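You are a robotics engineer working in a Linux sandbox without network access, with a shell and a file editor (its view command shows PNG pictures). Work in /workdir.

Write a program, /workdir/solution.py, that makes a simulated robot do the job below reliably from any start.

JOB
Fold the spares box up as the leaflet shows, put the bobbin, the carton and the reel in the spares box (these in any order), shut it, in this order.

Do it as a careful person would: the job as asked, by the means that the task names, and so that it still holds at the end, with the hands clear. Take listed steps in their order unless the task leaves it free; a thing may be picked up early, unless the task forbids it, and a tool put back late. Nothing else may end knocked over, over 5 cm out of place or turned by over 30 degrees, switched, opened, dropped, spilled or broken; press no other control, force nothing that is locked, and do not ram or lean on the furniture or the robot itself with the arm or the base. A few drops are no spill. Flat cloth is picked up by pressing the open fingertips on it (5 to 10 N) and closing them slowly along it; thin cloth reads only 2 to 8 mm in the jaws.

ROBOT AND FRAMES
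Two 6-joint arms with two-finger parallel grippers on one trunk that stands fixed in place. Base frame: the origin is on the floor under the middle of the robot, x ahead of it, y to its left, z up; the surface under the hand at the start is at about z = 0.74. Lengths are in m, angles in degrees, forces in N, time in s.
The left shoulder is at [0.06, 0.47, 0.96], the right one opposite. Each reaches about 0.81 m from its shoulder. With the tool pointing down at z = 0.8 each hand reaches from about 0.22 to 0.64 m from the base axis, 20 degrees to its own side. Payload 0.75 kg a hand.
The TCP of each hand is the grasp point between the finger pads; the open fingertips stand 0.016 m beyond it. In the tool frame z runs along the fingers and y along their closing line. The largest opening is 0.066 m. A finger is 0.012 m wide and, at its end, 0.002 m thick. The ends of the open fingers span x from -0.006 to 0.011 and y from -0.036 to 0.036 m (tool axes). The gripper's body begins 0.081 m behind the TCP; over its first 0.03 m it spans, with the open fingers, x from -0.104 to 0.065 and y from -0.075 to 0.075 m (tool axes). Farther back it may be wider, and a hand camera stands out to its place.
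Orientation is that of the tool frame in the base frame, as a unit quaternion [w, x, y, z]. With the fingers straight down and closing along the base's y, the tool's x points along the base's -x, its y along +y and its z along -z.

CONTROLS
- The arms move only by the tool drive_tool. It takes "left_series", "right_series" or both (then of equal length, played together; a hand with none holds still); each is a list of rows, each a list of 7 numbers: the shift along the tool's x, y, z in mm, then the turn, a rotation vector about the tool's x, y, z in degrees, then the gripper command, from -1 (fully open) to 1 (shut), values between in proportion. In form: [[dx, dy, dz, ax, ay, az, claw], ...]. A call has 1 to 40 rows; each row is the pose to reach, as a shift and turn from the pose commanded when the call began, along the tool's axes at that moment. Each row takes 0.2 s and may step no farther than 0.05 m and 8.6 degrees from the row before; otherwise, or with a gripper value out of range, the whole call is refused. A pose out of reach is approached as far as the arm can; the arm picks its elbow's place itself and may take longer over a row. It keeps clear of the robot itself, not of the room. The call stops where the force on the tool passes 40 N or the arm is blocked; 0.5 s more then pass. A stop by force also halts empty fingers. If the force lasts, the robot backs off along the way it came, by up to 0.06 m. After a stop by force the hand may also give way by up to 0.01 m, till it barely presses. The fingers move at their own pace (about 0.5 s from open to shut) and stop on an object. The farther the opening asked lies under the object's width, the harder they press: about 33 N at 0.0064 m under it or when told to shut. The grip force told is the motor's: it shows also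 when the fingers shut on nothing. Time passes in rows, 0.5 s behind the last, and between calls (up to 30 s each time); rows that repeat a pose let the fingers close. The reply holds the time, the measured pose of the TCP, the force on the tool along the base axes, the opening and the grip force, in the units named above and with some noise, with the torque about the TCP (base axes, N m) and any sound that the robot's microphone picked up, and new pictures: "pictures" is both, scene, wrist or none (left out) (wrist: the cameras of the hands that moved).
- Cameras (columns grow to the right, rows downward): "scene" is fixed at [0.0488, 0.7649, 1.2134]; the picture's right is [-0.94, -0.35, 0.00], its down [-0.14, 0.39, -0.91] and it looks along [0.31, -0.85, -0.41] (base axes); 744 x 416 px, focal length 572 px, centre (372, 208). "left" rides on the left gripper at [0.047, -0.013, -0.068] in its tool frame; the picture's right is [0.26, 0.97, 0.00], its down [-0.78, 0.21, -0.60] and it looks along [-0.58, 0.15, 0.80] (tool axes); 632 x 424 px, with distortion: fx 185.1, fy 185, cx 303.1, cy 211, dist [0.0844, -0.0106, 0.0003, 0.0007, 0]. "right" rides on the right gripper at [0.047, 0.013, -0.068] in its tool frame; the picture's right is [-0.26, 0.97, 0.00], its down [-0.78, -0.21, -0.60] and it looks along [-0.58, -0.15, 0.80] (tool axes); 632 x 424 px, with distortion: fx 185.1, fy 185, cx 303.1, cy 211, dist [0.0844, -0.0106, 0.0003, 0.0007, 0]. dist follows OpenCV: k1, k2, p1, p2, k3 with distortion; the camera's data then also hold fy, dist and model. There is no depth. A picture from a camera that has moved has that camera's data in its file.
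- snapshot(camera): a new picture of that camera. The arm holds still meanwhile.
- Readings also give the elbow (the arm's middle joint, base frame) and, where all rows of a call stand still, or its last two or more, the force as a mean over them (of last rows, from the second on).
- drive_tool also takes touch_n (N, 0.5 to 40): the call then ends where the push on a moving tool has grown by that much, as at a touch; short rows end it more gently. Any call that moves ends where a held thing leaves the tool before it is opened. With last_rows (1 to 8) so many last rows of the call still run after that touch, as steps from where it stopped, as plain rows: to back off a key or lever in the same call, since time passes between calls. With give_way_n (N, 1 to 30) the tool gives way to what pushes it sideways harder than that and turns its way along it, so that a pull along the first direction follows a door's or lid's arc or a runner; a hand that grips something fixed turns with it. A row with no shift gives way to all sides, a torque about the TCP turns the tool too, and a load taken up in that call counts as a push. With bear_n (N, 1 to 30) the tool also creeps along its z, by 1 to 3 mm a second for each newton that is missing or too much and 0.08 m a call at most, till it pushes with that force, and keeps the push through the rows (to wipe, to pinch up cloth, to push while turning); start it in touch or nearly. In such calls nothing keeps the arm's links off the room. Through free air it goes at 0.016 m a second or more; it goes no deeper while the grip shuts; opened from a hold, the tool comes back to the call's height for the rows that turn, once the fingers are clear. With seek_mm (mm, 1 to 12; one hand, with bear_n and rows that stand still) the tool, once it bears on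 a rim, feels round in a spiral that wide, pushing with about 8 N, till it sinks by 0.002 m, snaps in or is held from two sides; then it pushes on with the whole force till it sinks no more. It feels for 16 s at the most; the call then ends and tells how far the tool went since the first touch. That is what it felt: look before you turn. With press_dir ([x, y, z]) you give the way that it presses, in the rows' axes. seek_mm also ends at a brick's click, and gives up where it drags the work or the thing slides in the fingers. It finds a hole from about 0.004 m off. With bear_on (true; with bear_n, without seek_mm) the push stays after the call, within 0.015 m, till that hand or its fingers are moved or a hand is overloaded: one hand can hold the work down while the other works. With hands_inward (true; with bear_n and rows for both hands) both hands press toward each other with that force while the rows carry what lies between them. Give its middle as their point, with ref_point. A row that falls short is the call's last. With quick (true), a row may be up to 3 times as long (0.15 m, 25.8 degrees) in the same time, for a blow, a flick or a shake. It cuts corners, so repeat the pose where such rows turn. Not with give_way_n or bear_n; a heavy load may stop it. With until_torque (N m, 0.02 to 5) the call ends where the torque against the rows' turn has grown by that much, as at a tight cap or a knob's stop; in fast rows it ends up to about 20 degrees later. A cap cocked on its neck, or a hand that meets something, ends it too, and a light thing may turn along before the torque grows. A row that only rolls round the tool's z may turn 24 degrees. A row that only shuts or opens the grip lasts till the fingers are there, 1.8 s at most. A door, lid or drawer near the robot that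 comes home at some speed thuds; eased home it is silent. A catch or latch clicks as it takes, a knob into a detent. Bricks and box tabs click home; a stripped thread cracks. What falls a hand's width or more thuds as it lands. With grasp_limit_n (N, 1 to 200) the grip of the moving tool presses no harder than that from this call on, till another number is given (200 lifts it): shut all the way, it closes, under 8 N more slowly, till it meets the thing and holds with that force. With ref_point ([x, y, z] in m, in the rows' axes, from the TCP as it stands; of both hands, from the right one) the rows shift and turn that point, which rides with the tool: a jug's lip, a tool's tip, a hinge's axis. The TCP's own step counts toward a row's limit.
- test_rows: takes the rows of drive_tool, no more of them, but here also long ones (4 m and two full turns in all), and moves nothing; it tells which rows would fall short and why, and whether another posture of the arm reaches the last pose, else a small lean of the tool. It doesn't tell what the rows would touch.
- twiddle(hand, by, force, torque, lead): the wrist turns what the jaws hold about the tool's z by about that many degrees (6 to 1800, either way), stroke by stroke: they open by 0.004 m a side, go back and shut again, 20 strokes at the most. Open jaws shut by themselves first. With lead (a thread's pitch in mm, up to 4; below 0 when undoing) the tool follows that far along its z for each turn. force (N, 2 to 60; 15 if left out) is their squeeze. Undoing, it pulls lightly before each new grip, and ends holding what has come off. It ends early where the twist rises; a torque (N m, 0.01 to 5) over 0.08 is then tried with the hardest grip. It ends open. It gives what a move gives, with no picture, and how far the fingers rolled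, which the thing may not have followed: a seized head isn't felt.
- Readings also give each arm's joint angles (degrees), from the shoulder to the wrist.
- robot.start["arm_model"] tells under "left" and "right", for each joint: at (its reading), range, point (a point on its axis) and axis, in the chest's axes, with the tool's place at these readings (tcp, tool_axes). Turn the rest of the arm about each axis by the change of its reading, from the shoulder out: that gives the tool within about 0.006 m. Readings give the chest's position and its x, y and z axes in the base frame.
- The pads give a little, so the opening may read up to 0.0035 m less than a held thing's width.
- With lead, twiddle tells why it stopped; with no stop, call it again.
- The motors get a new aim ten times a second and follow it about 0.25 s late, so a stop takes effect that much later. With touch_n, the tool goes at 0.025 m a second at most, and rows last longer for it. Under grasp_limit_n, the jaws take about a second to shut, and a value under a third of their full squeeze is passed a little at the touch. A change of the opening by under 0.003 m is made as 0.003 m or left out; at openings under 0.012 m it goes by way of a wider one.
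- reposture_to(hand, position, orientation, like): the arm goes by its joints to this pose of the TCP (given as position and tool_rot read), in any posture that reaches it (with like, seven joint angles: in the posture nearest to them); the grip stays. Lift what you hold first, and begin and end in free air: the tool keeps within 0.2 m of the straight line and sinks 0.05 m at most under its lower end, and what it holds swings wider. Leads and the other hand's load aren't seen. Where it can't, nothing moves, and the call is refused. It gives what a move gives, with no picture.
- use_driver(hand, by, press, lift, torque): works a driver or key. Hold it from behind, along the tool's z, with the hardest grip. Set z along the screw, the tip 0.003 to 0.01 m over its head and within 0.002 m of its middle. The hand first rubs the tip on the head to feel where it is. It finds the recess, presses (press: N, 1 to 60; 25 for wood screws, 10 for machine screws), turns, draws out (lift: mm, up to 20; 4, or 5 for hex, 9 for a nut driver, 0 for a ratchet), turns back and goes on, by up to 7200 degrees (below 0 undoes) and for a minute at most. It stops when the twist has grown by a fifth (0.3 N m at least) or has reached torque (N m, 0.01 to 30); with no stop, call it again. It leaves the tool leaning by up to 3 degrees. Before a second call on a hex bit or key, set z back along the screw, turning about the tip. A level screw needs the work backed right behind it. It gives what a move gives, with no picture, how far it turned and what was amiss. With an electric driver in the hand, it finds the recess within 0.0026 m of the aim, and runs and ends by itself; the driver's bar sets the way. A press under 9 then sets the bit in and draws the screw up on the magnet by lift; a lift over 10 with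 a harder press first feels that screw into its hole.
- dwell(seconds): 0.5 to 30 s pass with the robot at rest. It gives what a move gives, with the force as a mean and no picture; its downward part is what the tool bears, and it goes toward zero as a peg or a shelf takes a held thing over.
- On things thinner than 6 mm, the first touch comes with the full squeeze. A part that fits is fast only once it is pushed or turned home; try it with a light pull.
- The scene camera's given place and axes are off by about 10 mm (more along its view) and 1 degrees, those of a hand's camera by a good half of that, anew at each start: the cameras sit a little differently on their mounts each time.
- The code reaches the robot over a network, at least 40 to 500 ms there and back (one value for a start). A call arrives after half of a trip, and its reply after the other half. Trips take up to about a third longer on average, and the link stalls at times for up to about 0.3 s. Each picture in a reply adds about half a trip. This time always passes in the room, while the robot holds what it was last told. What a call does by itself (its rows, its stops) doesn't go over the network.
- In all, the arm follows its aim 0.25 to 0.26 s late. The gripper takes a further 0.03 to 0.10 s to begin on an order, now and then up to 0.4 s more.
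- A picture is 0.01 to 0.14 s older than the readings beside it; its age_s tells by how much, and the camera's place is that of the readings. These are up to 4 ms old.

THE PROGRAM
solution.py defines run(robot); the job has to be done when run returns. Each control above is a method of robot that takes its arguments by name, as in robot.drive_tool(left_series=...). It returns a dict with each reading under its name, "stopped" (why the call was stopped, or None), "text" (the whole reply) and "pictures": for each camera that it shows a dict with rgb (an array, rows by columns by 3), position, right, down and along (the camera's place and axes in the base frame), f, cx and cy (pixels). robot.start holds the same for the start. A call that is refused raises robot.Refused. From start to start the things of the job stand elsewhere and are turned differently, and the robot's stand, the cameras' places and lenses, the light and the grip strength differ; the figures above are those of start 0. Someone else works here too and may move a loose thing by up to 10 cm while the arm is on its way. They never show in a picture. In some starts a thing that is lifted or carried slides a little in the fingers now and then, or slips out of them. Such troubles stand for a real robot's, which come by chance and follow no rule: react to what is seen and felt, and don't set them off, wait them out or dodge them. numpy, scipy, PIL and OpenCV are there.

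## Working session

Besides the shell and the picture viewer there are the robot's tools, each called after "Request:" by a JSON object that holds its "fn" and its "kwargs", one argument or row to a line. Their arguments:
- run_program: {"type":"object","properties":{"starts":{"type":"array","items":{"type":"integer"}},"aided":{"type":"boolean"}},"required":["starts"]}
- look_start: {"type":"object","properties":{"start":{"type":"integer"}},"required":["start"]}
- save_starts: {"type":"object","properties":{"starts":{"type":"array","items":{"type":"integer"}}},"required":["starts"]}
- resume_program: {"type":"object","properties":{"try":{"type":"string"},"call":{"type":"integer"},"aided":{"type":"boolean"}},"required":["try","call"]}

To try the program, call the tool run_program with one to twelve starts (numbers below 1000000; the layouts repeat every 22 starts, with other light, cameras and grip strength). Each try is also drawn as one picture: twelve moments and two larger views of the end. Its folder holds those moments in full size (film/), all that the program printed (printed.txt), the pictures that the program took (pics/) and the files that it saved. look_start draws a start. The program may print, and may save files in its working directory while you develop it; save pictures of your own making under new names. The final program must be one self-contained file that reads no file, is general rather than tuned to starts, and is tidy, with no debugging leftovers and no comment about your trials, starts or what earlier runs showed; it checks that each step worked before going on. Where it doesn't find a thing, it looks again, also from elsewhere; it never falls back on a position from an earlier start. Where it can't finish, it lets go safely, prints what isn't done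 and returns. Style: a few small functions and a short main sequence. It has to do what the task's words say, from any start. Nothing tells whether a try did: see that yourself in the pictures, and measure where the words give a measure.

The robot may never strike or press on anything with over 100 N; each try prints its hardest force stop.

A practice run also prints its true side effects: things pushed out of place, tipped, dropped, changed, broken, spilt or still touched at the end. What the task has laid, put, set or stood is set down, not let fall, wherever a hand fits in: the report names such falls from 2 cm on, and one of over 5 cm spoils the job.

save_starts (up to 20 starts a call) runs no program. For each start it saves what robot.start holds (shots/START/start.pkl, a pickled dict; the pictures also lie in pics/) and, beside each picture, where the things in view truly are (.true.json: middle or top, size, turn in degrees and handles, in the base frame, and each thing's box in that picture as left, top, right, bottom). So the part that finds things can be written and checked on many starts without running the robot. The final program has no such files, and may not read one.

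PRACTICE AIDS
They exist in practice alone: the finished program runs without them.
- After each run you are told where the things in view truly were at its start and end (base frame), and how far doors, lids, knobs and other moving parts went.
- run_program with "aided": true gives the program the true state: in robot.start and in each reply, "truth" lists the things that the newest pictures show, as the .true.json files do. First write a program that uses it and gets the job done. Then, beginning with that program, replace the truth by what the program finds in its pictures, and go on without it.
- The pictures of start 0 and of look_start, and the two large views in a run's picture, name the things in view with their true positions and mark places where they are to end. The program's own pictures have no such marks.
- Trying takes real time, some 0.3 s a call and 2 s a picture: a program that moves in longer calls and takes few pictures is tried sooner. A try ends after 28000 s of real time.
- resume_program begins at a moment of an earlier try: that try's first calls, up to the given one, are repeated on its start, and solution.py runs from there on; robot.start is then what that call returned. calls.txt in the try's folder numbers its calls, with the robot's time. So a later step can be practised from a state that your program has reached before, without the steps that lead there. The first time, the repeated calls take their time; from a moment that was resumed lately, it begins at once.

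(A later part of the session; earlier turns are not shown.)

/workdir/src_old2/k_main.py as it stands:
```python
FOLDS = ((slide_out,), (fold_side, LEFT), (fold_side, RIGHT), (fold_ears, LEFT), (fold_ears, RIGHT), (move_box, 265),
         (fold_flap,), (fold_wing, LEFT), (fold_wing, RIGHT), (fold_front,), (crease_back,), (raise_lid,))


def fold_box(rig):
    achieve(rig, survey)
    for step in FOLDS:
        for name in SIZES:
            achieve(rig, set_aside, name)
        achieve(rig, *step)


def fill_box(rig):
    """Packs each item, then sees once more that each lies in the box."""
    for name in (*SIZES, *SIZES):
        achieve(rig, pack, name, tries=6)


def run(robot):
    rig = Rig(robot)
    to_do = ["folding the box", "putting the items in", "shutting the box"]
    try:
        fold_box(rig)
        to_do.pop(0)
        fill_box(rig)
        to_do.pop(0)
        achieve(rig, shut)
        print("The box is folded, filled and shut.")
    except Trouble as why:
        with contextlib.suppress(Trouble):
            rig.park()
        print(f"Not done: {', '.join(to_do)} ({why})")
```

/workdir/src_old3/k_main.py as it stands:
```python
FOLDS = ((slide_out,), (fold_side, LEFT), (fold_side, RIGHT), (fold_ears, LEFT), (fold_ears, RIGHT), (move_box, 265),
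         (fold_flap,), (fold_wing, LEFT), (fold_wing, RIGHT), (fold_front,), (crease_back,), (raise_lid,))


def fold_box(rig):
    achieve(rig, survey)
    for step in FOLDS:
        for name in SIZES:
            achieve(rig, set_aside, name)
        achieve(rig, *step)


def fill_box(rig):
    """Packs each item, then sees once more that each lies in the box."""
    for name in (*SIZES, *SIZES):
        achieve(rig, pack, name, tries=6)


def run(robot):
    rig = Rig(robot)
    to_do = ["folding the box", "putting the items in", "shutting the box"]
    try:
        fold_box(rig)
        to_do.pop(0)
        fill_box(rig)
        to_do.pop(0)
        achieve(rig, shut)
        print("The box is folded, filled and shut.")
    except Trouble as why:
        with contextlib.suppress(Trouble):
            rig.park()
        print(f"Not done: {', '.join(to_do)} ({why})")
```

```bash
cd /workdir && ls -la src dev | head -80 && wc -l src/*.py && cat b
```

```text
dev:
total 58660
drwxr-xr-x  2 agent agent     4096 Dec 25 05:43 .
drwxr-xr-x 12 agent agent     4096 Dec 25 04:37 ..
-rw-r--r--  1 agent agent     1413 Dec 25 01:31 a1.py
-rw-r--r--  1 agent agent     1164 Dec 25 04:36 a10.py
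-rw-r--r--  1 agent agent      495 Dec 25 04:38 a11.py
-rw-r--r--  1 agent agent      614 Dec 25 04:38 a12.py
-rw-r--r--  1 agent agent      858 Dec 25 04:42 a13.py
-rw-r--r--  1 agent agent      400 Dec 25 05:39 a14.py
-rw-r--r--  1 agent agent      744 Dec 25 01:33 a2.py
-rw-r--r--  1 agent agent      540 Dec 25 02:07 a3.py
-rw-r--r--  1 agent agent     1026 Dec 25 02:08 a4.py
-rw-r--r--  1 agent agent      397 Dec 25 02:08 a5.py
-rw-r--r--  1 agent agent      774 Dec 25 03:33 a6.py
-rw-r--r--  1 agent agent      839 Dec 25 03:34 a7.py
-rw-r--r--  1 agent agent      386 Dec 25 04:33 a8.py
-rw-r--r--  1 agent agent     1575 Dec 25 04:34 a9.py
-rw-r--r--  1 agent agent     3384 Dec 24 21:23 arm2.py
-rw-r--r--  1 agent agent     2660 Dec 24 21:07 base.py
-rw-r--r--  1 agent agent   804566 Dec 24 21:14 cam4.pkl
-rw-r--r--  1 agent agent 28957624 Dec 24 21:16 cams.pkl
-rw-r--r--  1 agent agent     8007 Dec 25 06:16 d.py
-rw-r--r--  1 agent agent      760 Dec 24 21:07 e1.py
-rw-r--r--  1 agent agent      769 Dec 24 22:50 e10.py
-rw-r--r--  1 agent agent      672 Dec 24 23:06 e11.py
-rw-r--r--  1 agent agent      730 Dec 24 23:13 e12.py
-rw-r--r--  1 agent agent     1250 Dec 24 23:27 e13.py
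-rw-r--r--  1 agent agent      840 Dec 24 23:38 e14.py
-rw-r--r--  1 agent agent     2488 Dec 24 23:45 e15.py
-rw-r--r--  1 agent agent     4092 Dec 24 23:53 e16.py
-rw-r--r--  1 agent agent     3543 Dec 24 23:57 e17.py
-rw-r--r--  1 agent agent     2515 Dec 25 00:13 e18.py
-rw-r--r--  1 agent agent     1105 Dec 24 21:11 e2.py
-rw-r--r--  1 agent agent      888 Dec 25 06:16 e20.py
-rw-r--r--  1 agent agent     1602 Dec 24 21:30 e3.py
-rw-r--r--  1 agent agent     1776 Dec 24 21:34 e4.py
-rw-r--r--  1 agent agent      967 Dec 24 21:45 e5.py
-rw-r--r--  1 agent agent     2321 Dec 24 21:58 e6.py
-rw-r--r--  1 agent agent      335 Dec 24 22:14 e7.py
-rw-r--r--  1 agent agent      962 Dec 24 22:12 e8.py
-rw-r--r--  1 agent agent      284 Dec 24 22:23 e9.py
-rw-r--r--  1 agent agent      713 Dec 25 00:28 f1.py
-rw-r--r--  1 agent agent     1050 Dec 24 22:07 fing.py
-rw-r--r--  1 agent agent     3172 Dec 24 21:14 fit0.py
-rw-r--r--  1 agent agent     4170 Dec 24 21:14 fit1.py
-rw-r--r--  1 agent agent     1310 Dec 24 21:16 fit2.py
-rw-r--r--  1 agent agent     1441 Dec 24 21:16 fit3.py
-rw-r--r--  1 agent agent 29955871 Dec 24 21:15 fits.pkl
-rw-r--r--  1 agent agent     1133 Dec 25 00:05 geo.py
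-rw-r--r--  1 agent agent     4270 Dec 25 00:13 h.py
-rw-r--r--  1 agent agent     1926 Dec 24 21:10 kin.py
-rw-r--r--  1 agent agent     1931 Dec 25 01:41 m2.py
-rw-r--r--  1 agent agent     2771 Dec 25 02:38 m3.py
-rw-r--r--  1 agent agent     1784 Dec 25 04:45 m4.py
-rw-r--r--  1 agent agent      971 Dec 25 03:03 m5.py
-rw-r--r--  1 agent agent     1229 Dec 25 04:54 m6.py
-rw-r--r--  1 agent agent     2812 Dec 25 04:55 m7.py
-rw-r--r--  1 agent agent      192 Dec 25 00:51 main0.py
-rw-r--r--  1 agent agent     4523 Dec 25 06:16 mock.py
-rw-r--r--  1 agent agent     9024 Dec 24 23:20 ops.py
-rw-r--r--  1 agent agent      415 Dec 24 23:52 q5.py
-rw-r--r--  1 agent agent      711 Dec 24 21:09 rect.py
-rw-r--r--  1 agent agent      794 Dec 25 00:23 t1.py
-rw-r--r--  1 agent agent     1504 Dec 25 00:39 t10.py
-rw-r--r--  1 agent agent      428 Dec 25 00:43 t11.py
-rw-r--r--  1 agent agent      577 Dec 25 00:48 t12.py
-rw-r--r--  1 agent agent      387 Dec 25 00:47 t13.py
-rw-r--r--  1 agent agent      468 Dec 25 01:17 t14.py
-rw-r--r--  1 agent agent      837 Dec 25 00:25 t2.py
-rw-r--r--  1 agent agent     2281 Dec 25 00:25 t3.py
-rw-r--r--  1 agent agent      731 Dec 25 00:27 t4.py
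-rw-r--r--  1 agent agent     1041 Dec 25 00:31 t5.py
-rw-r--r--  1 agent agent     1962 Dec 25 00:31 t6.py
-rw-r--r--  1 agent agent      725 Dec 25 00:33 t7.py
-rw-r--r--  1 agent agent      784 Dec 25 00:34 t8.py
-rw-r--r--  1 agent agent     1962 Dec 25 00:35 t9.py
-rw-r--r--  1 agent agent      556 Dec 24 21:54 tops.py
-rw-r--r--  1 agent agent     2278 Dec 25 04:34 v0.py
-rw-r--r--  1 agent agent     2243 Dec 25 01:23 x1.py
   40 src/a_head.py
  145 src/b_arm.py
   95 src/c_box.py
  225 src/d_view.py
   79 src/d_z_things.py
  105 src/e_rig.py
   79 src/f_look.py
   84 src/g_spot.py
  245 src/h_fold.py
  224 src/i_items.py
   34 src/j_shut.py
   21 src/k_main.py
 1376 total
#!/bin/bash
cd /workdir; python3 - "$@" <<'P'
import sys,glob,ast
fs=sorted(glob.glob('src/*.py'))+sys.argv[1:]
s='\n\n\n'.join(open(f).read().strip('\n') for f in fs)+'\n'; ast.parse(s); open('solution.py','w').write(s)
P
```

```bash
cd /workdir && cat src/a_head.py src/b_arm.py
```

```text
import contextlib
import itertools
import re

import cv2
import numpy as np
from scipy.optimize import least_squares
from scipy.spatial.transform import Rotation

X, Y, Z = np.eye(3)
LEFT, RIGHT = 1, -1
NAME = {LEFT: "left", RIGHT: "right"}
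BENCH = 740.0
WIDE = 66.0


class Trouble(Exception):
    """A step did not work."""


def turn(vector):
    return Rotation.from_rotvec(vector, degrees=True).as_matrix()


def turn_of(matrix):
    return Rotation.from_matrix(matrix).as_rotvec(degrees=True)


def unit(vector):
    return np.asarray(vector, float) / np.linalg.norm(vector)


def cos(degrees):
    return np.cos(np.radians(degrees))


def sin(degrees):
    return np.sin(np.radians(degrees))


class Arm:
    """One arm: its kinematics, and rows that allow for its soft joints. Lengths in mm."""

    JOINTS = [0, 1, 3, 4, 5, 6]
    LAG = np.array([0.2, 1.0, 0.55, 0.35, 0.25, 0.35])
    SAG = np.array([0, 0.35, 0, 0, 0.2, 0])
    STIFFNESS = np.array([170, 250, 390, 70, 170, 15.0]) * 1000

    def __init__(self, side, start):
        self.name = NAME[side]
        model, chest = start["arm_model"][self.name], np.array(start["chest position"])
        self.zero = np.array(model["at"])[self.JOINTS]
        self.range = np.array(model["range"])[self.JOINTS]
        self.points = (np.array(model["point"])[self.JOINTS] + chest) * 1000
        self.axes = np.array([unit(a) for a in np.array(model["axis"])[self.JOINTS]])
        self.tcp = (np.array(model["tcp"]) + chest) * 1000
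        self.frame = turn(turn_of(np.array(model["tool_axes"]).T))
        self.errors = self.offsets, self.footing, self.mount = np.zeros((3, 6))
        self.heading = np.zeros(6)
        self.gap = WIDE
        self.read(start)
        self.command = self.told
        self.relax()

    def forward(self, joints):
        """Place, axes and Jacobian of the tool."""
        R, t, points, axes = np.eye(3), np.zeros(3), [], []
        for point, axis, step in zip(self.points, self.axes, turn(self.axes * (joints - self.zero)[:, None])):
            points.append(R @ point + t)
            axes.append(R @ axis)
            R, t = R @ step, R @ (point - step @ point) + t
        p = R @ self.tcp + t
        return p, R @ self.frame, np.vstack([np.cross(axes, p - points).T, np.transpose(axes)])

    def inverse(self, p, R, joints):
        """Joint angles near the given ones for this pose, and whether they reach it."""
        joints, weight = np.array(joints, float), np.repeat([1, 200], 3)
        for _ in range(40):
            here, axes, J = self.forward(joints)
            miss = np.r_[p - here, np.radians(turn_of(R @ axes.T))] * weight
            if np.abs(miss).max() < 0.02:
                break
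            J = J * weight[:, None]
            step = np.degrees(np.linalg.solve(J.T @ J + np.eye(6), J.T @ miss))
            joints += step * min(1, 15 / np.abs(step).max())
        free = np.all(joints > self.range[:, 0] + 3) and np.all(joints < self.range[:, 1] - 3)
        return joints, np.abs(miss).max() < 0.3 and free and joints[2] > 25

    def read(self, reply):
        w, x, y, z = reply[self.name + "_tool_rot"]
        self.told = np.array(reply[self.name + "_position"]) * 1000, Rotation.from_quat([x, y, z, w]).as_matrix()
        self.joints = self.inverse(*self.told, np.array(reply[self.name + "_joint angles"])[self.JOINTS])[0]
        self.width = reply[self.name + "_gripper_width"] * 1000

    def relax(self):
        """Plans on from where the arm has got to."""
        self.aim, self.force, self.bias = self.joints + self.offsets, np.zeros(3), np.zeros(6)

    def trim(self):
        """Makes up for how far the arm is off its aim, until its next swing."""
        self.bias = self.bias + np.clip(self.aim - self.offsets - self.joints, -0.8, 0.8)

    def correct(self, errors):
        """Takes over how far the joints, the arm's footing and the camera's mount are off."""
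        self.aim = self.aim + errors[0] - self.offsets
        self.errors = self.offsets, self.footing, self.mount = errors

    def true(self, joints, footing):
        p, R, _ = self.forward(joints)
        tilt = turn(footing[3:])
        return tilt @ (p - self.points[1]) + self.points[1] + footing[:3], tilt @ R

    def pose(self):
        return self.true(self.joints + self.offsets, self.footing)

    def aimed(self):
        return self.true(self.aim, self.footing)

    def stretch(self, p, R, *_):
        """How far the wrist is from the shoulder at a waypoint."""
        return np.linalg.norm(p - 200 * R[:, 2] - self.points[1])

    def posture(self, p, R):
        """The natural joint angles for a pose."""
        wrist = p - 200 * R[:, 2] - self.points[1]
        for roll in (0, -110, 110):
            joints = self.inverse(p, R, [np.degrees(np.arctan2(wrist[1], wrist[0])), 30, 80, 0, 70, roll])[0]
            joints[3:] = (joints[3:] + 180) % 360 - 180
            if joints[4] < 0:
                joints[3:] = (joints[3:] * [1, -1, 1] + [0, 180, 0]) % 360 - 180
            joints, ok = self.inverse(p, R, joints)
            if ok:
                return joints
        raise Trouble(f"a pose is out of the {self.name} arm's reach")

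    def line(self, joints, p, R, count=1, pace=25):
        """Joint angles along a straight line to a pose."""
        here, axes, _ = self.forward(joints)
        angle, steps = turn_of(axes.T @ R), []
        count = int(np.ceil(max(count, np.linalg.norm(p - here) / pace, np.linalg.norm(angle) / 7) - 1e-3))
        for share in np.arange(1, count + 1) / count:
            joints, ok = self.inverse(here + (p - here) * share, axes @ turn(angle * share), joints)
            if not ok:
                raise Trouble(f"a path is out of the {self.name} arm's reach")
            steps.append(joints)
        return steps

    def swing(self, joints, p, R, count):
        """Joint angles along an even swing of the joints to a pose."""
        goal = self.posture(p, R)
        probe = [self.forward(between)[:2] for between in np.linspace(joints, goal, 9)]
        count = max(count, *(8 * max(np.linalg.norm(b[0] - a[0]) / 40, np.linalg.norm(turn_of(a[1].T @ b[1])) / 7.3)
                             for a, b in zip(probe, probe[1:])))
        return np.linspace(joints, goal, int(np.ceil(count)) + 1)[1:]

    def plan(self, path, pace, swing):
        """Commanded poses and gaps that take the true tool through waypoints (place, axes, gap, force)."""
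        commands, level = [], turn(-self.footing[3:])
        if swing:
            self.bias = np.zeros(6)
        for p, R, gap, force in path:
            p, R = level @ (p - self.points[1] - self.footing[:3]) + self.points[1], level @ R
            count = max(np.linalg.norm(force - self.force) / 6, abs(gap - self.gap) / 20, 1)
            steps = self.swing(self.aim, p, R, count) if swing else self.line(self.aim, p, R, count, pace)
            for done, joints in enumerate(steps, 1):
                share = done / len(steps)
                self.heading = np.clip(self.heading + (joints - self.aim) / 0.3, -1, 1)
                self.aim = joints
                torque = self.forward(joints)[2][:3].T @ (self.force + (force - self.force) * share)
                lead = self.LAG * self.heading - self.SAG + self.bias + np.degrees(torque / self.STIFFNESS)
                place, axes, _ = self.forward(joints - self.offsets + lead)
                before = commands[-1] if commands else self.command
                shift, angle = place - before[0], turn_of(before[1].T @ axes)
                parts = int(max(np.linalg.norm(shift) / 49, np.linalg.norm(angle) / 8.5)) + 1
                for part in np.arange(1, parts + 1) / parts:
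                    commands.append((before[0] + shift * part, before[1] @ turn(angle * part), self.gap + (gap - self.gap) * share))
            self.gap, self.force = gap, force
        return commands

    def rows(self, commands):
        p0, R0 = self.command
        self.command = commands[-1][:2]
        return [np.r_[R0.T @ (p - p0), turn_of(R0.T @ R), np.clip(1 - 2 * gap / WIDE, -1, 1)].tolist() for p, R, gap in commands]
```

```bash
cd /workdir && cat src/e_rig.py src/f_look.py
```

```text
def lean(side, inward, ahead=0, camera=-X):
    """Tool axes with the fingers leaning toward the box's middle and ahead, and the camera on the given side."""
    z = turn(Y * -ahead) @ [0, -side * sin(inward), -cos(inward)]
    x = unit(camera - z * (camera @ z))
    return np.column_stack([x, np.cross(z, x), z])


class Rig:
    """The robot's two arms and cameras, and what is known of the box and the items."""

    def __init__(self, robot):
        self.robot = robot
        self.arms = {side: Arm(side, robot.start) for side in NAME}
        self.box = Box.lying(330, 0, 0)
        self.items, self.unsettled, self.bench, self.clicks = {}, set(), {}, 0
        self.depth, self.lane, self.near = None, 0, LEFT

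    def at(self, tip, R, gap, finger=0, force=(0, 0, 0)):
        """A waypoint for a fingertip (finger 1 or -1) or the point between both, given in the box's frame."""
        R = self.box.axes @ R
        return self.box.world(tip) - R @ [0, finger * gap / 2, 16], R, gap, self.box.axes @ force

    def note(self, reply):
        for arm in self.arms.values():
            arm.read(reply)
        self.clicks += bool(re.search("heard.*click", reply["text"]))

    def move(self, paths, pace=25, hold=0, swing=False, loaded=False, **options):
        """Takes one hand or both through waypoints, at so many mm a row."""
        plans = {side: self.arms[side].plan(path, pace, swing) for side, path in paths.items()}
        count = max(map(len, plans.values())) + hold
        plans = {side: plan + plan[-1:] * (count - len(plan)) for side, plan in plans.items()}
        done = 0
        while done < count:
            reply = self.robot.drive_tool(**{NAME[side] + "_series": self.arms[side].rows(plan[done:done + 40])
                                             for side, plan in plans.items()}, **options)
            self.note(reply)
            why = reply["stopped"] or ("a pose is out of reach" if "out of reach" in reply["text"] else "")
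            if not why:
                done += 40
                continue
            for arm in self.arms.values():
                arm.command = arm.told
            if loaded or "held thing" not in why:
                raise Trouble(why)
            done += int(re.search(r"row (\d+)", why).group(1))

    def settle(self, goals):
        """Moves to waypoints in free air and trims the arms there, for fine work close by."""
        self.move({side: [goal] for side, goal in goals.items()}, pace=15, hold=1)
        for side in goals:
            self.arms[side].trim()

    def wait(self, seconds):
        self.note(self.robot.dwell(seconds=seconds))

    def fly(self, goals, height=70, hold=0):
        """Takes off any push and lifts the fingertips to this height, then swings the arms to their goals."""
        lifts = {}
        for side in goals:
            arm = self.arms[side]
            p, R = arm.aimed()
            rise = BENCH + height - p[2] - 16 * R[2, 2] + abs(R[2, 1]) * arm.gap / 2
            if rise > 3:
                steps = (0, 2, rise) if arm.force.any() else (rise,)
                lifts[side] = [(p + Z * step, R, arm.gap, np.zeros(3)) for step in steps]
        if lifts:
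            self.move(lifts, pace=30)
        self.move({side: [goal] for side, goal in goals.items()}, swing=True, hold=hold)

    def park(self, sides=NAME):
        """Takes the hands up beside the box, from where they see it."""
        self.fly({s: self.at((10, s * 130, 110), lean(s, 25, -10), WIDE) for s in sides}, hold=1)

    def let_go(self):
        """Sets down what is carried, opens what is gripped and draws each low hand back the way its fingers point."""
        for side, arm in self.arms.items():
            arm.relax()
            p, R = arm.aimed()
            if arm.gap == 0 and arm.width > 14:
                with contextlib.suppress(Trouble):
                    self.move({side: [(np.r_[p[:2], BENCH + 18], R, 0, np.zeros(3))]}, pace=5, touch_n=6)
                arm.relax()
                p, R = arm.aimed()
            arm.gap, gap = arm.width, min(WIDE, arm.width + 16) if arm.width > 1 else 0
            if p[2] < BENCH + 115:
                with contextlib.suppress(Trouble):
                    self.move({side: [(p - R[:, 2] * back, R, gap, np.zeros(3)) for back in (0, 50)]}, pace=12)
                arm.relax()
            self.anchor(arm)

    def anchor(self, arm):
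        """Tells an arm its pose outright: after a row that fell short, it is not known what further rows would start from."""
        p, R = arm.command
        with contextlib.suppress(self.robot.Refused):
            self.note(self.robot.reposture_to(hand=arm.name, position=(p / 1000).tolist(), like=np.insert(arm.joints, 2, 0).tolist(),
                                              orientation=np.roll(Rotation.from_matrix(R).as_quat(), 1).tolist()))

    def views(self, sides=NAME):
        views = [View(self.robot.snapshot(camera=NAME[side])["pictures"][NAME[side]], self.arms[side]) for side in sides]
        for side, view in zip(sides, views):
            if side not in self.bench:
                self.bench[side] = view.bench_colour()
            view.balance(self.bench[side])
        return views
def survey(rig):
    """Looks at the flat blank from all round, to find it and the items and to calibrate the arms.

    Chooses the lane in which the box is worked on so that the items have room on the bench beside it.
    """
    def look_from(u, v, z, inward, ahead, toward):
        rig.fly({s: rig.at((u, s * v, z), lean(s, inward, ahead, toward * [1, s, 1]), WIDE) for s in NAME}, hold=1)
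        return rig.views()

    rig.box = Box.lying(330, 0, 0)
    views = look_from(30, 140, 200, 10, 0, -X)
    box = search(views, rig.box)
    rig.box = Box.lying(np.clip(box.place[0], 300, 340), np.clip(box.place[1], -40, 40), 0)
    for pose in ((20, 105, 150, 35, -12, -X), (70, 120, 150, 15, 28, -X), (50, 130, 95, 38, -10, Y),
                 (-10, 150, 160, 0, 10, Y), (10, 110, 160, 20, -15, X)):
        views += look_from(*pose)
    rig.box, agree = calibrate(views, box)
    if not agree:
        raise Trouble("the views of the flat box do not agree")
    rig.depth = bench_map(views)
    note_items(rig, views)
    rig.lane = np.clip(bench_edge(rig.depth) - 220, -45, 25)
    rig.near = LEFT if rig.lane > 0 else RIGHT


def note_items(rig, views):
    for name in SIZES:
        found = find_item(views, name, rig.depth)
        if found:
            rig.items[name] = found


def track(rig, views, expected):
    """Brings the box up to date from these views; expected has the creases that may have changed much."""
    loose = [name for name, angle in rig.box.angles.items() if angle > 5 and name not in ("wall top", "inner wall")]
    doubt = np.r_[8, 8, 0, 0, 0, 3, [8 if name in expected else 4 if name in loose else 0.5 for name in HINGES]]
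    box, count, _ = fit(views, refold(views, rig.box, expected), doubt)
    if count < 50 * len(views) or search(views, box) is not box:
        doubt[:6] *= 3
        for guess in (box, rig.box, rig.box.folded(expected)):
            other, support, _ = fit(views, refold(views, search(views, guess), expected), doubt, (36, 28, 20, 14, 9, 6, 4, 3, 3))
            if support > count:
                box, count = other, support
    if count < 30 * len(views):
        raise Trouble("the box is not seen")
    rig.box = box


def look(rig, sides=NAME, expected={}):
    """A look just before touching the box. If it is no longer where it was, the step has to begin again."""
    before = rig.box.spot
    track(rig, rig.views(sides), expected)
    if np.any(np.abs(rig.box.spot - before) > (15, 15, 7)):
        raise Trouble("the box has moved")


def check(rig, wanted={}):
    """Draws both hands back and sees that creases stand as wanted (least, usual, most)."""
    rig.park()
    views = rig.views()
    note_items(rig, views)
    track(rig, views, {name: usual for name, (_, usual, _) in wanted.items()})
    for name, (least, _, most) in wanted.items():
        if not least <= rig.box.angles[name] <= most:
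            raise Trouble(f"the {name} stands at {rig.box.angles[name]:.0f} degrees")


def achieve(rig, step, *details, tries=8):
    """Does a step, and does it again after a fresh look where it goes wrong."""
    for attempt in range(tries):
        try:
            if attempt and step is not survey:
                check(rig)
            return step(rig, *details)
        except Trouble as why:
            reason = f"{' '.join(map(str, (step.__name__, *details)))}: {why}"
            print("Went wrong:", reason)
            rig.let_go()
    raise Trouble(reason)
```

```bash
cd /workdir && cat src/h_fold.py src/k_main.py
```

```text
STROKES = ((10, 14), (16, 16), (6, 12), (20, 18), (10, 16), (14, 12), (10, 14))
SPRUNG = {"front wall": 52, "wall top": 52, "inner wall": 61}
LOCKED = {"front wall": 89, "wall top": 84, "inner wall": 95}


def pin(rig, side, u, v, inward, ahead, other):
    """Holds the card down with one hand, and brings the other to a waypoint."""
    def tip(z, press=0):
        return rig.at((u, side * v, z), lean(side, inward, ahead), 0, force=Z * -press)

    rig.fly({side: tip(70), -side: other})
    look(rig)
    rig.move({side: [tip(10), tip(3), tip(3, 18)]}, hold=1)


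def behind(rig, hinge, out, R):
    """Waypoints for the finger outside a panel: its distance from the hinge, its height, and its push and lift."""
    finger = np.sign(R[:, 1] @ out)
    return lambda gap, d, z, push=0, lift=0: rig.at(hinge + out * d + Z * z, R, gap, finger, Z * lift - out * push)


def arc(finger, gap, radius, angle, push=0):
    """The waypoint behind a panel that stands at this angle."""
    return finger(gap, radius * cos(angle) + 2 * sin(angle), 1.5 + radius * sin(angle) - 2 * cos(angle),
                  push * sin(angle), push * cos(angle))


def lift_edge(rig, side, name, leaning, gap, r):
    """Rubs the edge of a flat panel upward until it stays raised, then gets under it and stands it up."""
    for tilt, push in STROKES:
        finger = leaning(tilt)
        rig.fly({side: finger(gap, r + 6, 60)}, height=55)
        look(rig, [side], {name: 12})
        if rig.box.angles[name] > 11:
            break
        rig.settle({side: finger(gap, r + 6, 10)})
        rig.move({side: [finger(gap, r + 4, *point) for point in ((4,), (0,), (0, 0, -6))]})
        rig.move({side: [finger(gap, r, 0, push, -5)]})
        rig.move({side: [finger(gap, np.sqrt(r ** 2 - (0.85 * z) ** 2), z, push) for z in (0, 3, 6, 10, 14, 18, 22, 26, 30)]})
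        rig.move({side: [finger(gap, r + 8, 33), finger(gap, r + 8, 55)]})
    else:
        raise Trouble(f"the {name} does not come up")
    finger = leaning(42)
    rig.fly({side: finger(gap, r + 9, 45)}, height=40)
    rig.settle({side: finger(gap, r + 9, 12)})
    path = [(r + 6, 3), (r - 4, 3)] + [(r * cos(a), 0.78 * r * sin(a), 4, 2) for a in (25, 38, 52, 65)]
    rig.move({side: [finger(gap, *point) for point in path]})


def fold_side(rig, side):
    def leaning(tilt):
        return behind(rig, np.array([0, side * 76.3, 0]), side * Y, lean(side, tilt))

    make_room(rig, 315)
    pin(rig, -side, 0, 25, 28, 0, leaning(10)(WIDE, 51, 60))
    lift_edge(rig, side, NAME[side] + " side", leaning, WIDE, 45)
    rig.move({side: [arc(leaning(42), WIDE, 33, angle, 2) for angle in range(75, 136, 15)]})
    rig.wait(15)
    rig.move({side: [arc(leaning(42), WIDE, 33, angle) for angle in range(120, 50, -15)]})
    check(rig, {NAME[side] + " side": (68, 81, 100)})


def fold_ears(rig, side):
    """Takes each ear of a side wall by its faces and swings it well inward."""
    def ear(end, angle, gap, z=25, out=0):
        along = np.array([end * cos(angle), -side * sin(angle), 0])
        z_axis, x_axis = along * sin(13) - Z * cos(13), -along * cos(13) - Z * sin(13)
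        return rig.at([end * 63.2, side * (76.3 + out), z] + 45 * along, np.column_stack([x_axis, np.cross(z_axis, x_axis), z_axis]), gap)

    make_room(rig, 315)
    wanted = {NAME[side] + " back ear": (66, 88, 115), NAME[side] + " front ear": (66, 83, 100)}
    for name, end, seconds in zip(wanted, (1, -1), (8, 0.5)):
        angle = rig.box.angles.get(name, 0)
        if angle >= wanted[name][0]:
            continue
        if rig.arms[-side].force.any():
            rig.fly({side: ear(end, angle, 54, 70, 6)})
        else:
            pin(rig, -side, 160, 60, 35, 10, ear(end, angle, 54, 70, 6))
            look(rig, [side])
        rig.move({side: [ear(end, angle, 54, 60, 6), ear(end, angle, 54, 25, 6), ear(end, angle, 0)]}, hold=1)
        rig.move({side: [ear(end, a, 0) for a in np.linspace(angle, 158, 24)[1:]]})
        rig.wait(seconds)
        rig.move({side: [ear(end, a, 0) for a in np.linspace(158, 100, 9)[1:]] + [ear(end, 90, 30), ear(end, 90, 30, 70)]})
        look(rig, [side], {name: wanted[name][1]})
    check(rig, wanted)


def fold_flap(rig):
    """Folds the flap short of square, so that it will rub on the front wall and hold the lid."""
    side = rig.near
    finger = behind(rig, np.array([235, side * 22, 0]), X, lean(side, 35, -7, side * Y))
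    make_room(rig, 265)
    pin(rig, -side, 155, -18, 36, 18, finger(46, 43, 60))
    lift_edge(rig, side, "flap", lambda tilt: finger, 46, 36.7)
    rig.move({side: [arc(finger, 46, 26, angle, 3) for angle in (80, 95, 110, 125)]}, hold=3)
    rig.move({side: [arc(finger, 46, 26, angle) for angle in (105, 85, 65)] + [finger(46, 30, 30)]})
    check(rig, {"flap": (52, 68, 90)})


def fold_wing(rig, side):
    """Folds a wing flat onto the lid, so that it springs back to lean a little inward."""
    def leaning(tilt, ahead=0):
        return behind(rig, np.array([182, side * 72, 0]), side * Y, lean(side, tilt, ahead))

    make_room(rig, 265)
    pin(rig, -side, 182, 20, 28, 10, leaning(10)(46, 43, 60))
    lift_edge(rig, side, NAME[side] + " wing", leaning, 46, 37)
    over = leaning(34, 10)
    way = ((80, 46), (90, 44), (110, 40), (130, 32), (150, 28), (165, 26))
    rig.move({side: [arc(over, gap, 26.6, angle, 3) for angle, gap in way] + [over(26, -26.6, 6, 0, -10)]}, hold=1)
    rig.wait(3)
    rig.move({side: [over(26, -26.6, 6)] + [arc(over, gap, 26.6, angle) for angle, gap in way[-2::-1]]})
    check(rig, {NAME[side] + " wing": (90, 100, 125)})


def raise_front(rig, side):
    """Reaches under the front wall from the side and creases it upright."""
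    def finger(u, v, z):
        return rig.at((u, side * v, z), turn(Z * -side * 10) @ lean(side, 53), WIDE, side)

    def under(angle, v):
        return finger(-66.4 - 68 * cos(angle) - 12 * sin(angle), v, 2 + (68 - 12 * cos(angle)) * sin(angle))

    rig.fly({side: finger(-130, 97, 70)})
    rig.move({side: [finger(-130, 92, 8), finger(-130, 88, 3), finger(-130, 64, 4)]})
    rig.move({side: [under(angle, 60) for angle in (15, 30, 45)] + [under(angle, 55) for angle in (60, 75, 86)]}, hold=5)
    rig.move({side: [under(angle, 55) for angle in (70, 55, 40)] + [finger(-135, 100, 55), finger(-100, 130, 80)]})


def front_finger(rig, side, u, z, gap, ahead=20, press=0):
    """A waypoint for the inner one of two fingers that lie across the front wall."""
    R = lean(side, 15, ahead, side * Y)
    return rig.at((u, side * 38, z), R, gap, np.sign(R[0, 1]), Z * -press)


def work_front(rig, side, pace, hold, *points):
    rig.move({side: [front_finger(rig, side, *point) for point in points]}, pace, hold)


def roll_front(rig, side):
    """Pushes the front wall up and rolls its top over the ears."""
    rig.fly({side: front_finger(rig, side, -120, 120, 0, 12)}, height=120)
    work_front(rig, side, 12, 0, (-150, 100, 0, 12), (-150, 54, 0, 12), (-122, 70, 0), (-100, 80, 20), (-72, 84, 40))
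    work_front(rig, side, 10, 0, (-48, 79, 52), (-36, 66, 56), (-29, 52, 56))


def front_face(rig, side):
    """Where the upright front wall's outer face is, now that the box has been pushed against the hand that holds it."""
    holder = rig.arms[-side]
    return -68 + (holder.pose()[0] - holder.aimed()[0]) @ rig.box.axes[:, 0]


def catch_front(rig, side):
    """Takes a front wall that is rolled but has sprung back between the fingers again."""
    u = front_face(rig, side) + 25
    rig.fly({side: front_finger(rig, side, u, 100, 64, 22)}, height=90)
    work_front(rig, side, 10, 0, (u, 58, 64, 22), (-27, 54, 54))


def lock_front(rig, side):
    """Folds the inner wall down, squeezes it and drags its tabs into their slots, then presses them home."""
    work_front(rig, side, 8, 1, (-27, 46, 46, 20, 3))
    work_front(rig, side, 8, 1, (-27, 36, 45, 15, 4), (-30, 26, 42, 10, 4))
    work_front(rig, side, 8, 1, (-35, 18, 37, 4, 4), (-40, 11, 32, 0, 4))
    rig.box, outside, clicks = rig.box.folded(SPRUNG), front_face(rig, side), rig.clicks
    for gap in (22, 18, 14, 11):
        work_front(rig, side, 8, 3, (outside + gap, 9, gap, 0))
    for gap in (9, 8, 6.5):
        work_front(rig, side, 8, 1, (outside + 15, 9, 15, 0), (outside + 15, 27, 15, 0))
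        work_front(rig, side, 8, 3, (outside + gap, 27, gap, 0))
        work_front(rig, side, 3, 1, (outside + gap, 8, gap, 0))
        if rig.clicks > clicks:
            break
    work_front(rig, side, 25, 0, (outside + 20, 14, 30, 0), (outside + 20, 70, 30, 0))
    seat = [rig.at((outside + 9, side * 20, z), lean(side, 20), 0, force=(press / 8, 0, -press))
            for z, press in ((75, 0), (53, 0), (50, 6), (48, 16))]
    rig.fly({side: seat[0]})
    rig.move({side: seat[1:]}, hold=2)


def fold_front(rig):
    """With one hand holding a side wall, folds the front wall over the ears until its tabs click home."""
    side, rolled, clicks = rig.near, rig.box.angles.get("inner wall", 0) > 30, rig.clicks
    make_room(rig)
    grip_walls(rig)
    carry(rig, 366)
    if not rolled:
        rock(rig, -52, 0.5)
    release_walls(rig, [side])
    rig.move({-side: [wall(rig, -side, 0, 22, press=5)]})
    for attempt in range(3):
        if rolled or attempt:
            catch_front(rig, side)
        else:
            raise_front(rig, side)
            roll_front(rig, side)
        lock_front(rig, side)
        if rig.clicks > clicks:
            rig.box = rig.box.folded(LOCKED)
            break
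    rig.park([side])
    release_walls(rig, [-side])
    check(rig, {"front wall": (76, 89, 108)})
    rig.box = rig.box.folded(LOCKED)


def crease_back(rig):
    """Tilts the box backward, so that the back wall stays raised enough to reach under the lid."""
    make_room(rig)
    grip_walls(rig, 30)
    carry(rig, 262, 30)
    rock(rig, 66, 10, 30)
    carry(rig, 360, 30)
    release_walls(rig, ahead=30)
    check(rig, {"back wall": (20, 30, 70)})


def lid_finger(rig, side, u, v, z, inward=32, ahead=0, force=(0, 0, 0)):
    return rig.at((u, side * v, z), lean(side, inward, ahead), 0, force=force)


def raise_lid(rig):
    """With the front wall held, pushes the back wall upright and creases the lid forward."""
    def grip(gap, back=0, press=0):
        R = lean(-side, 30, 0, -side * Y)
        return rig.at([-63.2, -side * 42, 28] - R[:, 2] * back, R, gap, force=Z * -press)

    def push(pace, *points):
        rig.move({side: [lid_finger(rig, side, *point) for point in points]}, pace)

    side = rig.near
    make_room(rig, 360)
    rig.fly({-side: grip(36, 50), side: lid_finger(rig, side, 160, 125, 65, 45)})
    look(rig)
    rig.move({-side: [grip(36, 40), grip(36), grip(0), grip(0, 0, 4)], side: [lid_finger(rig, side, 165, 100, 22, 45)]}, hold=1)
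    if not 5 < rig.arms[-side].width < 12:
        raise Trouble("the front wall is not in the fingers")
    push(12, (165, 58, 16, 45))
    push(7, (141, 58, 23, 45), (131, 58, 43, 45, -3), (115, 58, 61, 44, -10), (95, 55, 73, 42, -18),
         (74, 50, 78, 40, -25), (66, 47, 79, 38, -22), (57, 45, 77, 36, -15), (47, 45, 71, 33, -5))
    rig.wait(10)
    push(12, (57, 45, 77, 36, -15), (80, 47, 76, 38, -25), (125, 50, 72, 40, -25), (140, 125, 80, 45, -20))
    rig.move({-side: [grip(0), grip(26), grip(26, 50)]})
    check(rig, {"back wall": (40, 48, 80), "lid": (8, 17, 45)})
STAGES = {
    "folding the box": [(survey,), (fold_side, LEFT), (fold_side, RIGHT), (fold_ears, LEFT), (fold_ears, RIGHT), (fold_flap,),
                        (fold_wing, LEFT), (fold_wing, RIGHT), (fold_front,), (crease_back,), (raise_lid,)],
    "putting the items in": [(pack, name) for name in SIZES],
    "seeing that all items are still in": [(pack, name) for name in SIZES],
    "shutting the box": [(shut,)],
}


def run(robot):
    rig, to_do = Rig(robot), list(STAGES)
    try:
        for stage, steps in STAGES.items():
            for step in steps:
                achieve(rig, *step)
            to_do.remove(stage)
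        print("The box is folded, filled and shut.")
    except Trouble as why:
        with contextlib.suppress(Trouble):
            rig.park()
        print(f"Not done: {', '.join(to_do)} ({why})")
```

```bash
cd /workdir && cat src/g_spot.py src/j_shut.py src/c_box.py
```

```text
def way_to(rig, x, waypoints):
    """Both hands' paths as they go along with the box until it lies straight in its lane, this far ahead."""
    start, spot, paths = rig.box.spot, np.array([x, rig.lane, 0]), {side: [] for side in NAME}
    for between in np.linspace(start, spot, int(np.max(np.abs(spot - start) / (10, 10, 3))) + 2)[1:]:
        rig.box = Box.lying(*between, rig.box.angles)
        for side in NAME:
            paths[side].append(waypoints(side))
    return paths


def arrived(rig, x, within=8):
    return np.all(np.abs(rig.box.spot - (x, rig.lane, 0)) < (within, within, within / 2))


def slide_out(rig, x):
    """Slides the blank along under both hands' fingertips."""
    def tip(side, u, z, press=0):
        v, least = (99, 5) if rig.box.angles.get(NAME[side] + " side", 0) < 11 else (25, 28)
        far = np.linalg.norm((rig.box.world((u, side * v, 0)) - rig.arms[side].points[1])[:2])
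        return rig.at((u, side * v, z), lean(side, np.clip((far - 490) / 4, least, 38)), 0, force=Z * -press)

    for _ in range(4):
        u = {s: next((u for u in (85, 45, 0) if rig.arms[s].stretch(*tip(s, u, 3)) < 560), -45) for s in NAME}
        rig.fly({s: tip(s, u[s], 60) for s in NAME})
        look(rig)
        rig.move({s: [tip(s, u[s], 8), tip(s, u[s], 3), tip(s, u[s], 3, 10)] for s in NAME}, hold=1)
        paths = way_to(rig, x, lambda s: tip(s, u[s], 3, 10))
        for side, path in paths.items():
            drag = 7 * unit(path[-1][0] - rig.arms[side].aimed()[0])
            paths[side] = [(p, R, gap, force + drag) for p, R, gap, force in path]
        rig.move(paths, hold=1)
        for arm in rig.arms.values():
            arm.relax()
        check(rig)
        if arrived(rig, x):
            return
    raise Trouble("the blank does not follow the fingers")


def wall(rig, side, gap, z=24, v=76.3, ahead=0, tilt=0, press=0):
    """A waypoint for gripping a side wall. The box may be tilted about its front edge, or its back edge as that is drawn nearer."""
    pivot, T = np.array([66.5 * np.sign(tilt), 0, 1.5]), turn(Y * tilt)
    tip = pivot + T @ ([35, side * v, z] - pivot) - X * 0.75 * max(tilt, 0)
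    return rig.at(tip, T @ lean(side, 0, ahead), gap, force=Z * -press)


def grip_walls(rig, ahead=0):
    v = 76.3 + 30 * np.mean([cos(rig.box.angles[name + " side"]) for name in NAME.values()])
    rig.fly({s: wall(rig, s, 44, 72, v, ahead) for s in NAME})
    look(rig)
    rig.move({s: [wall(rig, s, 44, 60, v, ahead), wall(rig, s, 44, 24, v, ahead), wall(rig, s, 0, ahead=ahead)] for s in NAME}, hold=1)
    if not all(0.8 < arm.width < 6 for arm in rig.arms.values()):
        raise Trouble("the side walls are not in the fingers")


def carry(rig, x, ahead=0):
    rig.move(way_to(rig, x, lambda side: wall(rig, side, 0, ahead=ahead)), hold=1)


def rock(rig, angle, seconds, ahead=0):
    """Tilts the box by its side walls, so that the bench folds the flat panel behind that edge."""
    tilts = np.linspace(0, angle, int(abs(angle) / 6) + 2)
    rig.move({s: [wall(rig, s, 0, ahead=ahead, tilt=tilt) for tilt in tilts[1:]] for s in NAME}, hold=1)
    rig.wait(seconds)
    rig.move({s: [wall(rig, s, 0, ahead=ahead, tilt=tilt) for tilt in tilts[-2::-1]] + [wall(rig, s, 0, 22, ahead=ahead)] for s in NAME})


def release_walls(rig, sides=NAME, ahead=0):
    rig.move({s: [wall(rig, s, gap, z, v, ahead) for gap, z, v in ((0, 24, 76.3), (32, 24, 78), (32, 72, 80))] for s in sides})


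def bring(rig, x):
    """Brings the box to lie straight in its lane, this far ahead, unless it does so already."""
    if arrived(rig, x, 16):
        return
    if min(rig.box.angles.get(name + " side", 0) for name in NAME.values()) < 60:
        return slide_out(rig, x)
    ahead = 30 * (rig.box.angles.get("back wall", 0) > 15 or rig.box.place[0] > 380)
    grip_walls(rig, ahead)
    carry(rig, x, ahead)
    release_walls(rig, ahead=ahead)
    check(rig)
    if not arrived(rig, x, 12):
        raise Trouble("the box did not come along")
def shut(rig):
    """Swings the lid down while the other hand holds the front wall and, leaning over it, guides the flap in."""
    def guide(u, z, ahead, press=0):
        return rig.at((u, -side * 20, z), lean(-side, 8, ahead), 0, force=(press / 4, 0, -press))

    def lid(u, z, inward=32, ahead=0, press=0):
        return lid_finger(rig, side, u, 35, z, inward, ahead, (-2 if press else 0, 0, -press))

    side, holder = rig.near, rig.arms[-rig.near]
    bring(rig, 360)
    rig.fly({-side: guide(-75, 85, 35), side: lid_finger(rig, side, 150, 130, 85, 45, -20)})
    look(rig)
    rig.settle({-side: guide(-58, 62, 35)})
    rig.move({-side: [guide(-58, 56, 35), guide(-58, 52, 35, 16)]}, hold=1)
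    if holder.pose()[0][2] < holder.aimed()[0][2] - 7:
        raise Trouble("the fingers have missed the front wall")
    axes, origin = rig.box.frames()["lid"]
    u, _, z = rig.box.local(origin + axes @ (155, 0, -30))
    rig.move({side: [lid_finger(rig, side, max(u, 130), v, min(z, 75), inward, -25) for v, inward in ((115, 45), (50, 40))] + [lid(120, 82, 36, -25)]},
             pace=15)
    for point in ((97, 82, 36, -25), (72, 84, 36, -25), (50, 84, 34, -15), (39, 77, 32, -5)):
        rig.move({side: [lid(*point)]}, pace=8)
    for pace, (u, z, press), ramp in ((8, (37, 74.5, 0), (-58, 51, 22)), (8, (36, 73, 0), (-58, 50, 10)), (4, (32, 67, 3), (-58, 50, 13)),
                                        (4, (30, 62, 5), (-59, 51, 22)), (4, (28, 57, 7), (-61, 52, 32))):
        rig.move({side: [lid(u, z, press=press)], -side: [guide(*ramp, 16)]}, pace)
    if rig.arms[side].pose()[0][2] > rig.arms[side].aimed()[0][2]:
        raise Trouble("the flap has not gone in")
    rig.move({-side: [guide(-64, 53, 32), guide(-75, 62, 32), guide(-75, 85, 25), guide(-40, 85, 20)]})
    rig.move({side: [lid(26, 50, press=6)], -side: [guide(-40, 55, 20), guide(-40, 51, 20, 10)]}, pace=6, hold=4)
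    rig.wait(5)
    rig.move({side: [lid(26, 50), lid(26, 90)]}, pace=10)
    rig.move({-side: [guide(-40, 51, 20), guide(-40, 90, 20)]}, pace=10)
    rig.wait(5)
    check(rig, {"back wall": (80, 88, 97), "lid": (85, 94, 104)})
def blank():
    """The panels of the flat blank: parent, direction from the hinge and outline, which begins on the hinge.

    The box's own frame has its origin in the middle of the floor, u toward the lid and v to the left.
    """
    def whole(*half):
        return [*half, *((u, -v) for u, v in half[::-1])]

    table = {
        "floor": (None, X, whole((-66.4, 76.3), (66.6, 76.3))),
        "front wall": ("floor", -X, whole((-66.4, 77.5), (-112, 77.5))),
        "wall top": ("front wall", -X, whole((-112, 73.5), (-118.5, 73.5))),
        "inner wall": ("wall top", -X, whole((-118.5, 73.4), (-161.2, 70.6))),
        "back wall": ("floor", X, whole((66.6, 76.4), (112, 76.4))),
        "lid": ("back wall", X, whole((112, 72.6), (235, 72.6))),
        "flap": ("lid", X, whole((235, 67.7), (271.7, 55.4))),
    }
    for s, name in NAME.items():
        for part, parent, out, outline in (
                (" side", "floor", Y, [(-63.2, 76.3), (63.2, 76.3), (63.2, 121.3), (-63.2, 121.3)]),
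                (" front ear", name + " side", -X, [(-63.2, 79.9), (-121.9, 79.7), (-121.9, 109.2), (-102, 119.3), (-63.2, 119.3)]),
                (" back ear", name + " side", X, [(63.2, 79.9), (115.6, 79.9), (115.6, 109.6), (95.3, 119.6), (63.2, 119.6)]),
                (" wing", "lid", Y, [(117.8, 72), (119.3, 79), (125, 87.9), (138.3, 98.6), (158.2, 109), (213.9, 109), (228.4, 72)]),
                (" tab", "inner wall", -X, [(-161.2, 25.5), (-164.2, 26), (-164.2, 59.8), (-161.2, 60.2)])):
            table[name + part] = parent, out * [1, s, 1], [(u, s * v) for u, v in outline]
    return table


class Panel:
    """A panel's hinge, and points along both rims of its board."""

    def __init__(self, parent, out, outline):
        self.parent, self.axis, self.pivot = parent, np.cross(out, Z), np.array([*outline[0], 1.5])
        corners = np.array(outline, float)
        rim = np.vstack([np.linspace(a, b, int(np.linalg.norm(b - a) / 10) + 1, endpoint=False)
                         for a, b in zip(corners, np.roll(corners, -1, 0))])
        self.points = np.vstack([np.c_[rim, np.full(len(rim), z)] for z in (0.0, 3.0)])


PANELS = {name: Panel(*entry) for name, entry in blank().items()}
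HINGES = [name for name in PANELS if name != "floor" and "tab" not in name]


class Box:
    """Where the box lies, and how far each of its creases is folded."""

    def __init__(self, place, axes, angles):
        self.place, self.axes, self.angles = np.array(place, float), axes, dict(angles)

    @staticmethod
    def lying(x, y, yaw, angles=()):
        return Box([x, y, BENCH], turn(Z * yaw), angles)

    @property
    def spot(self):
        """Its x, y and turn on the bench."""
        return np.r_[self.place[:2], turn_of(self.axes)[2]]

    def local(self, points):
        return (points - self.place) @ self.axes

    def world(self, point):
        return self.place + self.axes @ point

    def folded(self, angles):
        return Box(self.place, self.axes, {**self.angles, **angles})

    def changed(self, step):
        """The box after a shift, a turn and a change of each hinge's angle."""
        angles = {name: self.angles.get(name, 0) + change for name, change in zip(HINGES, step[6:])}
        return Box(self.place + step[:3], turn(step[3:6]) @ self.axes, angles)

    def frames(self):
        frames = {None: (self.axes, self.place)}
        folds = turn([panel.axis * self.angles.get(name, 0) for name, panel in PANELS.items()])
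        for (name, panel), fold in zip(PANELS.items(), folds):
            R, t = frames[panel.parent]
            frames[name] = R @ fold, t + R @ (panel.pivot - fold @ panel.pivot)
        return frames

    def solids(self):
        frames = self.frames()
        return {name: panel.points @ frames[name][0].T + frames[name][1] for name, panel in PANELS.items()}

    def motions(self, name, points, frames):
        """How points of a panel move with each number of a step."""
        motions = np.zeros((len(points), 6 + len(HINGES), 3))
        motions[:, :3] = np.eye(3)
        motions[:, 3:6] = np.radians(np.cross(np.eye(3), (points - self.place)[:, None]))
        while name:
            panel, (R, t) = PANELS[name], frames[name]
            if name in HINGES:
                motions[:, 6 + HINGES.index(name)] = np.radians(np.cross(R @ panel.axis, points - R @ panel.pivot - t))
            name = panel.parent
        return motions
```

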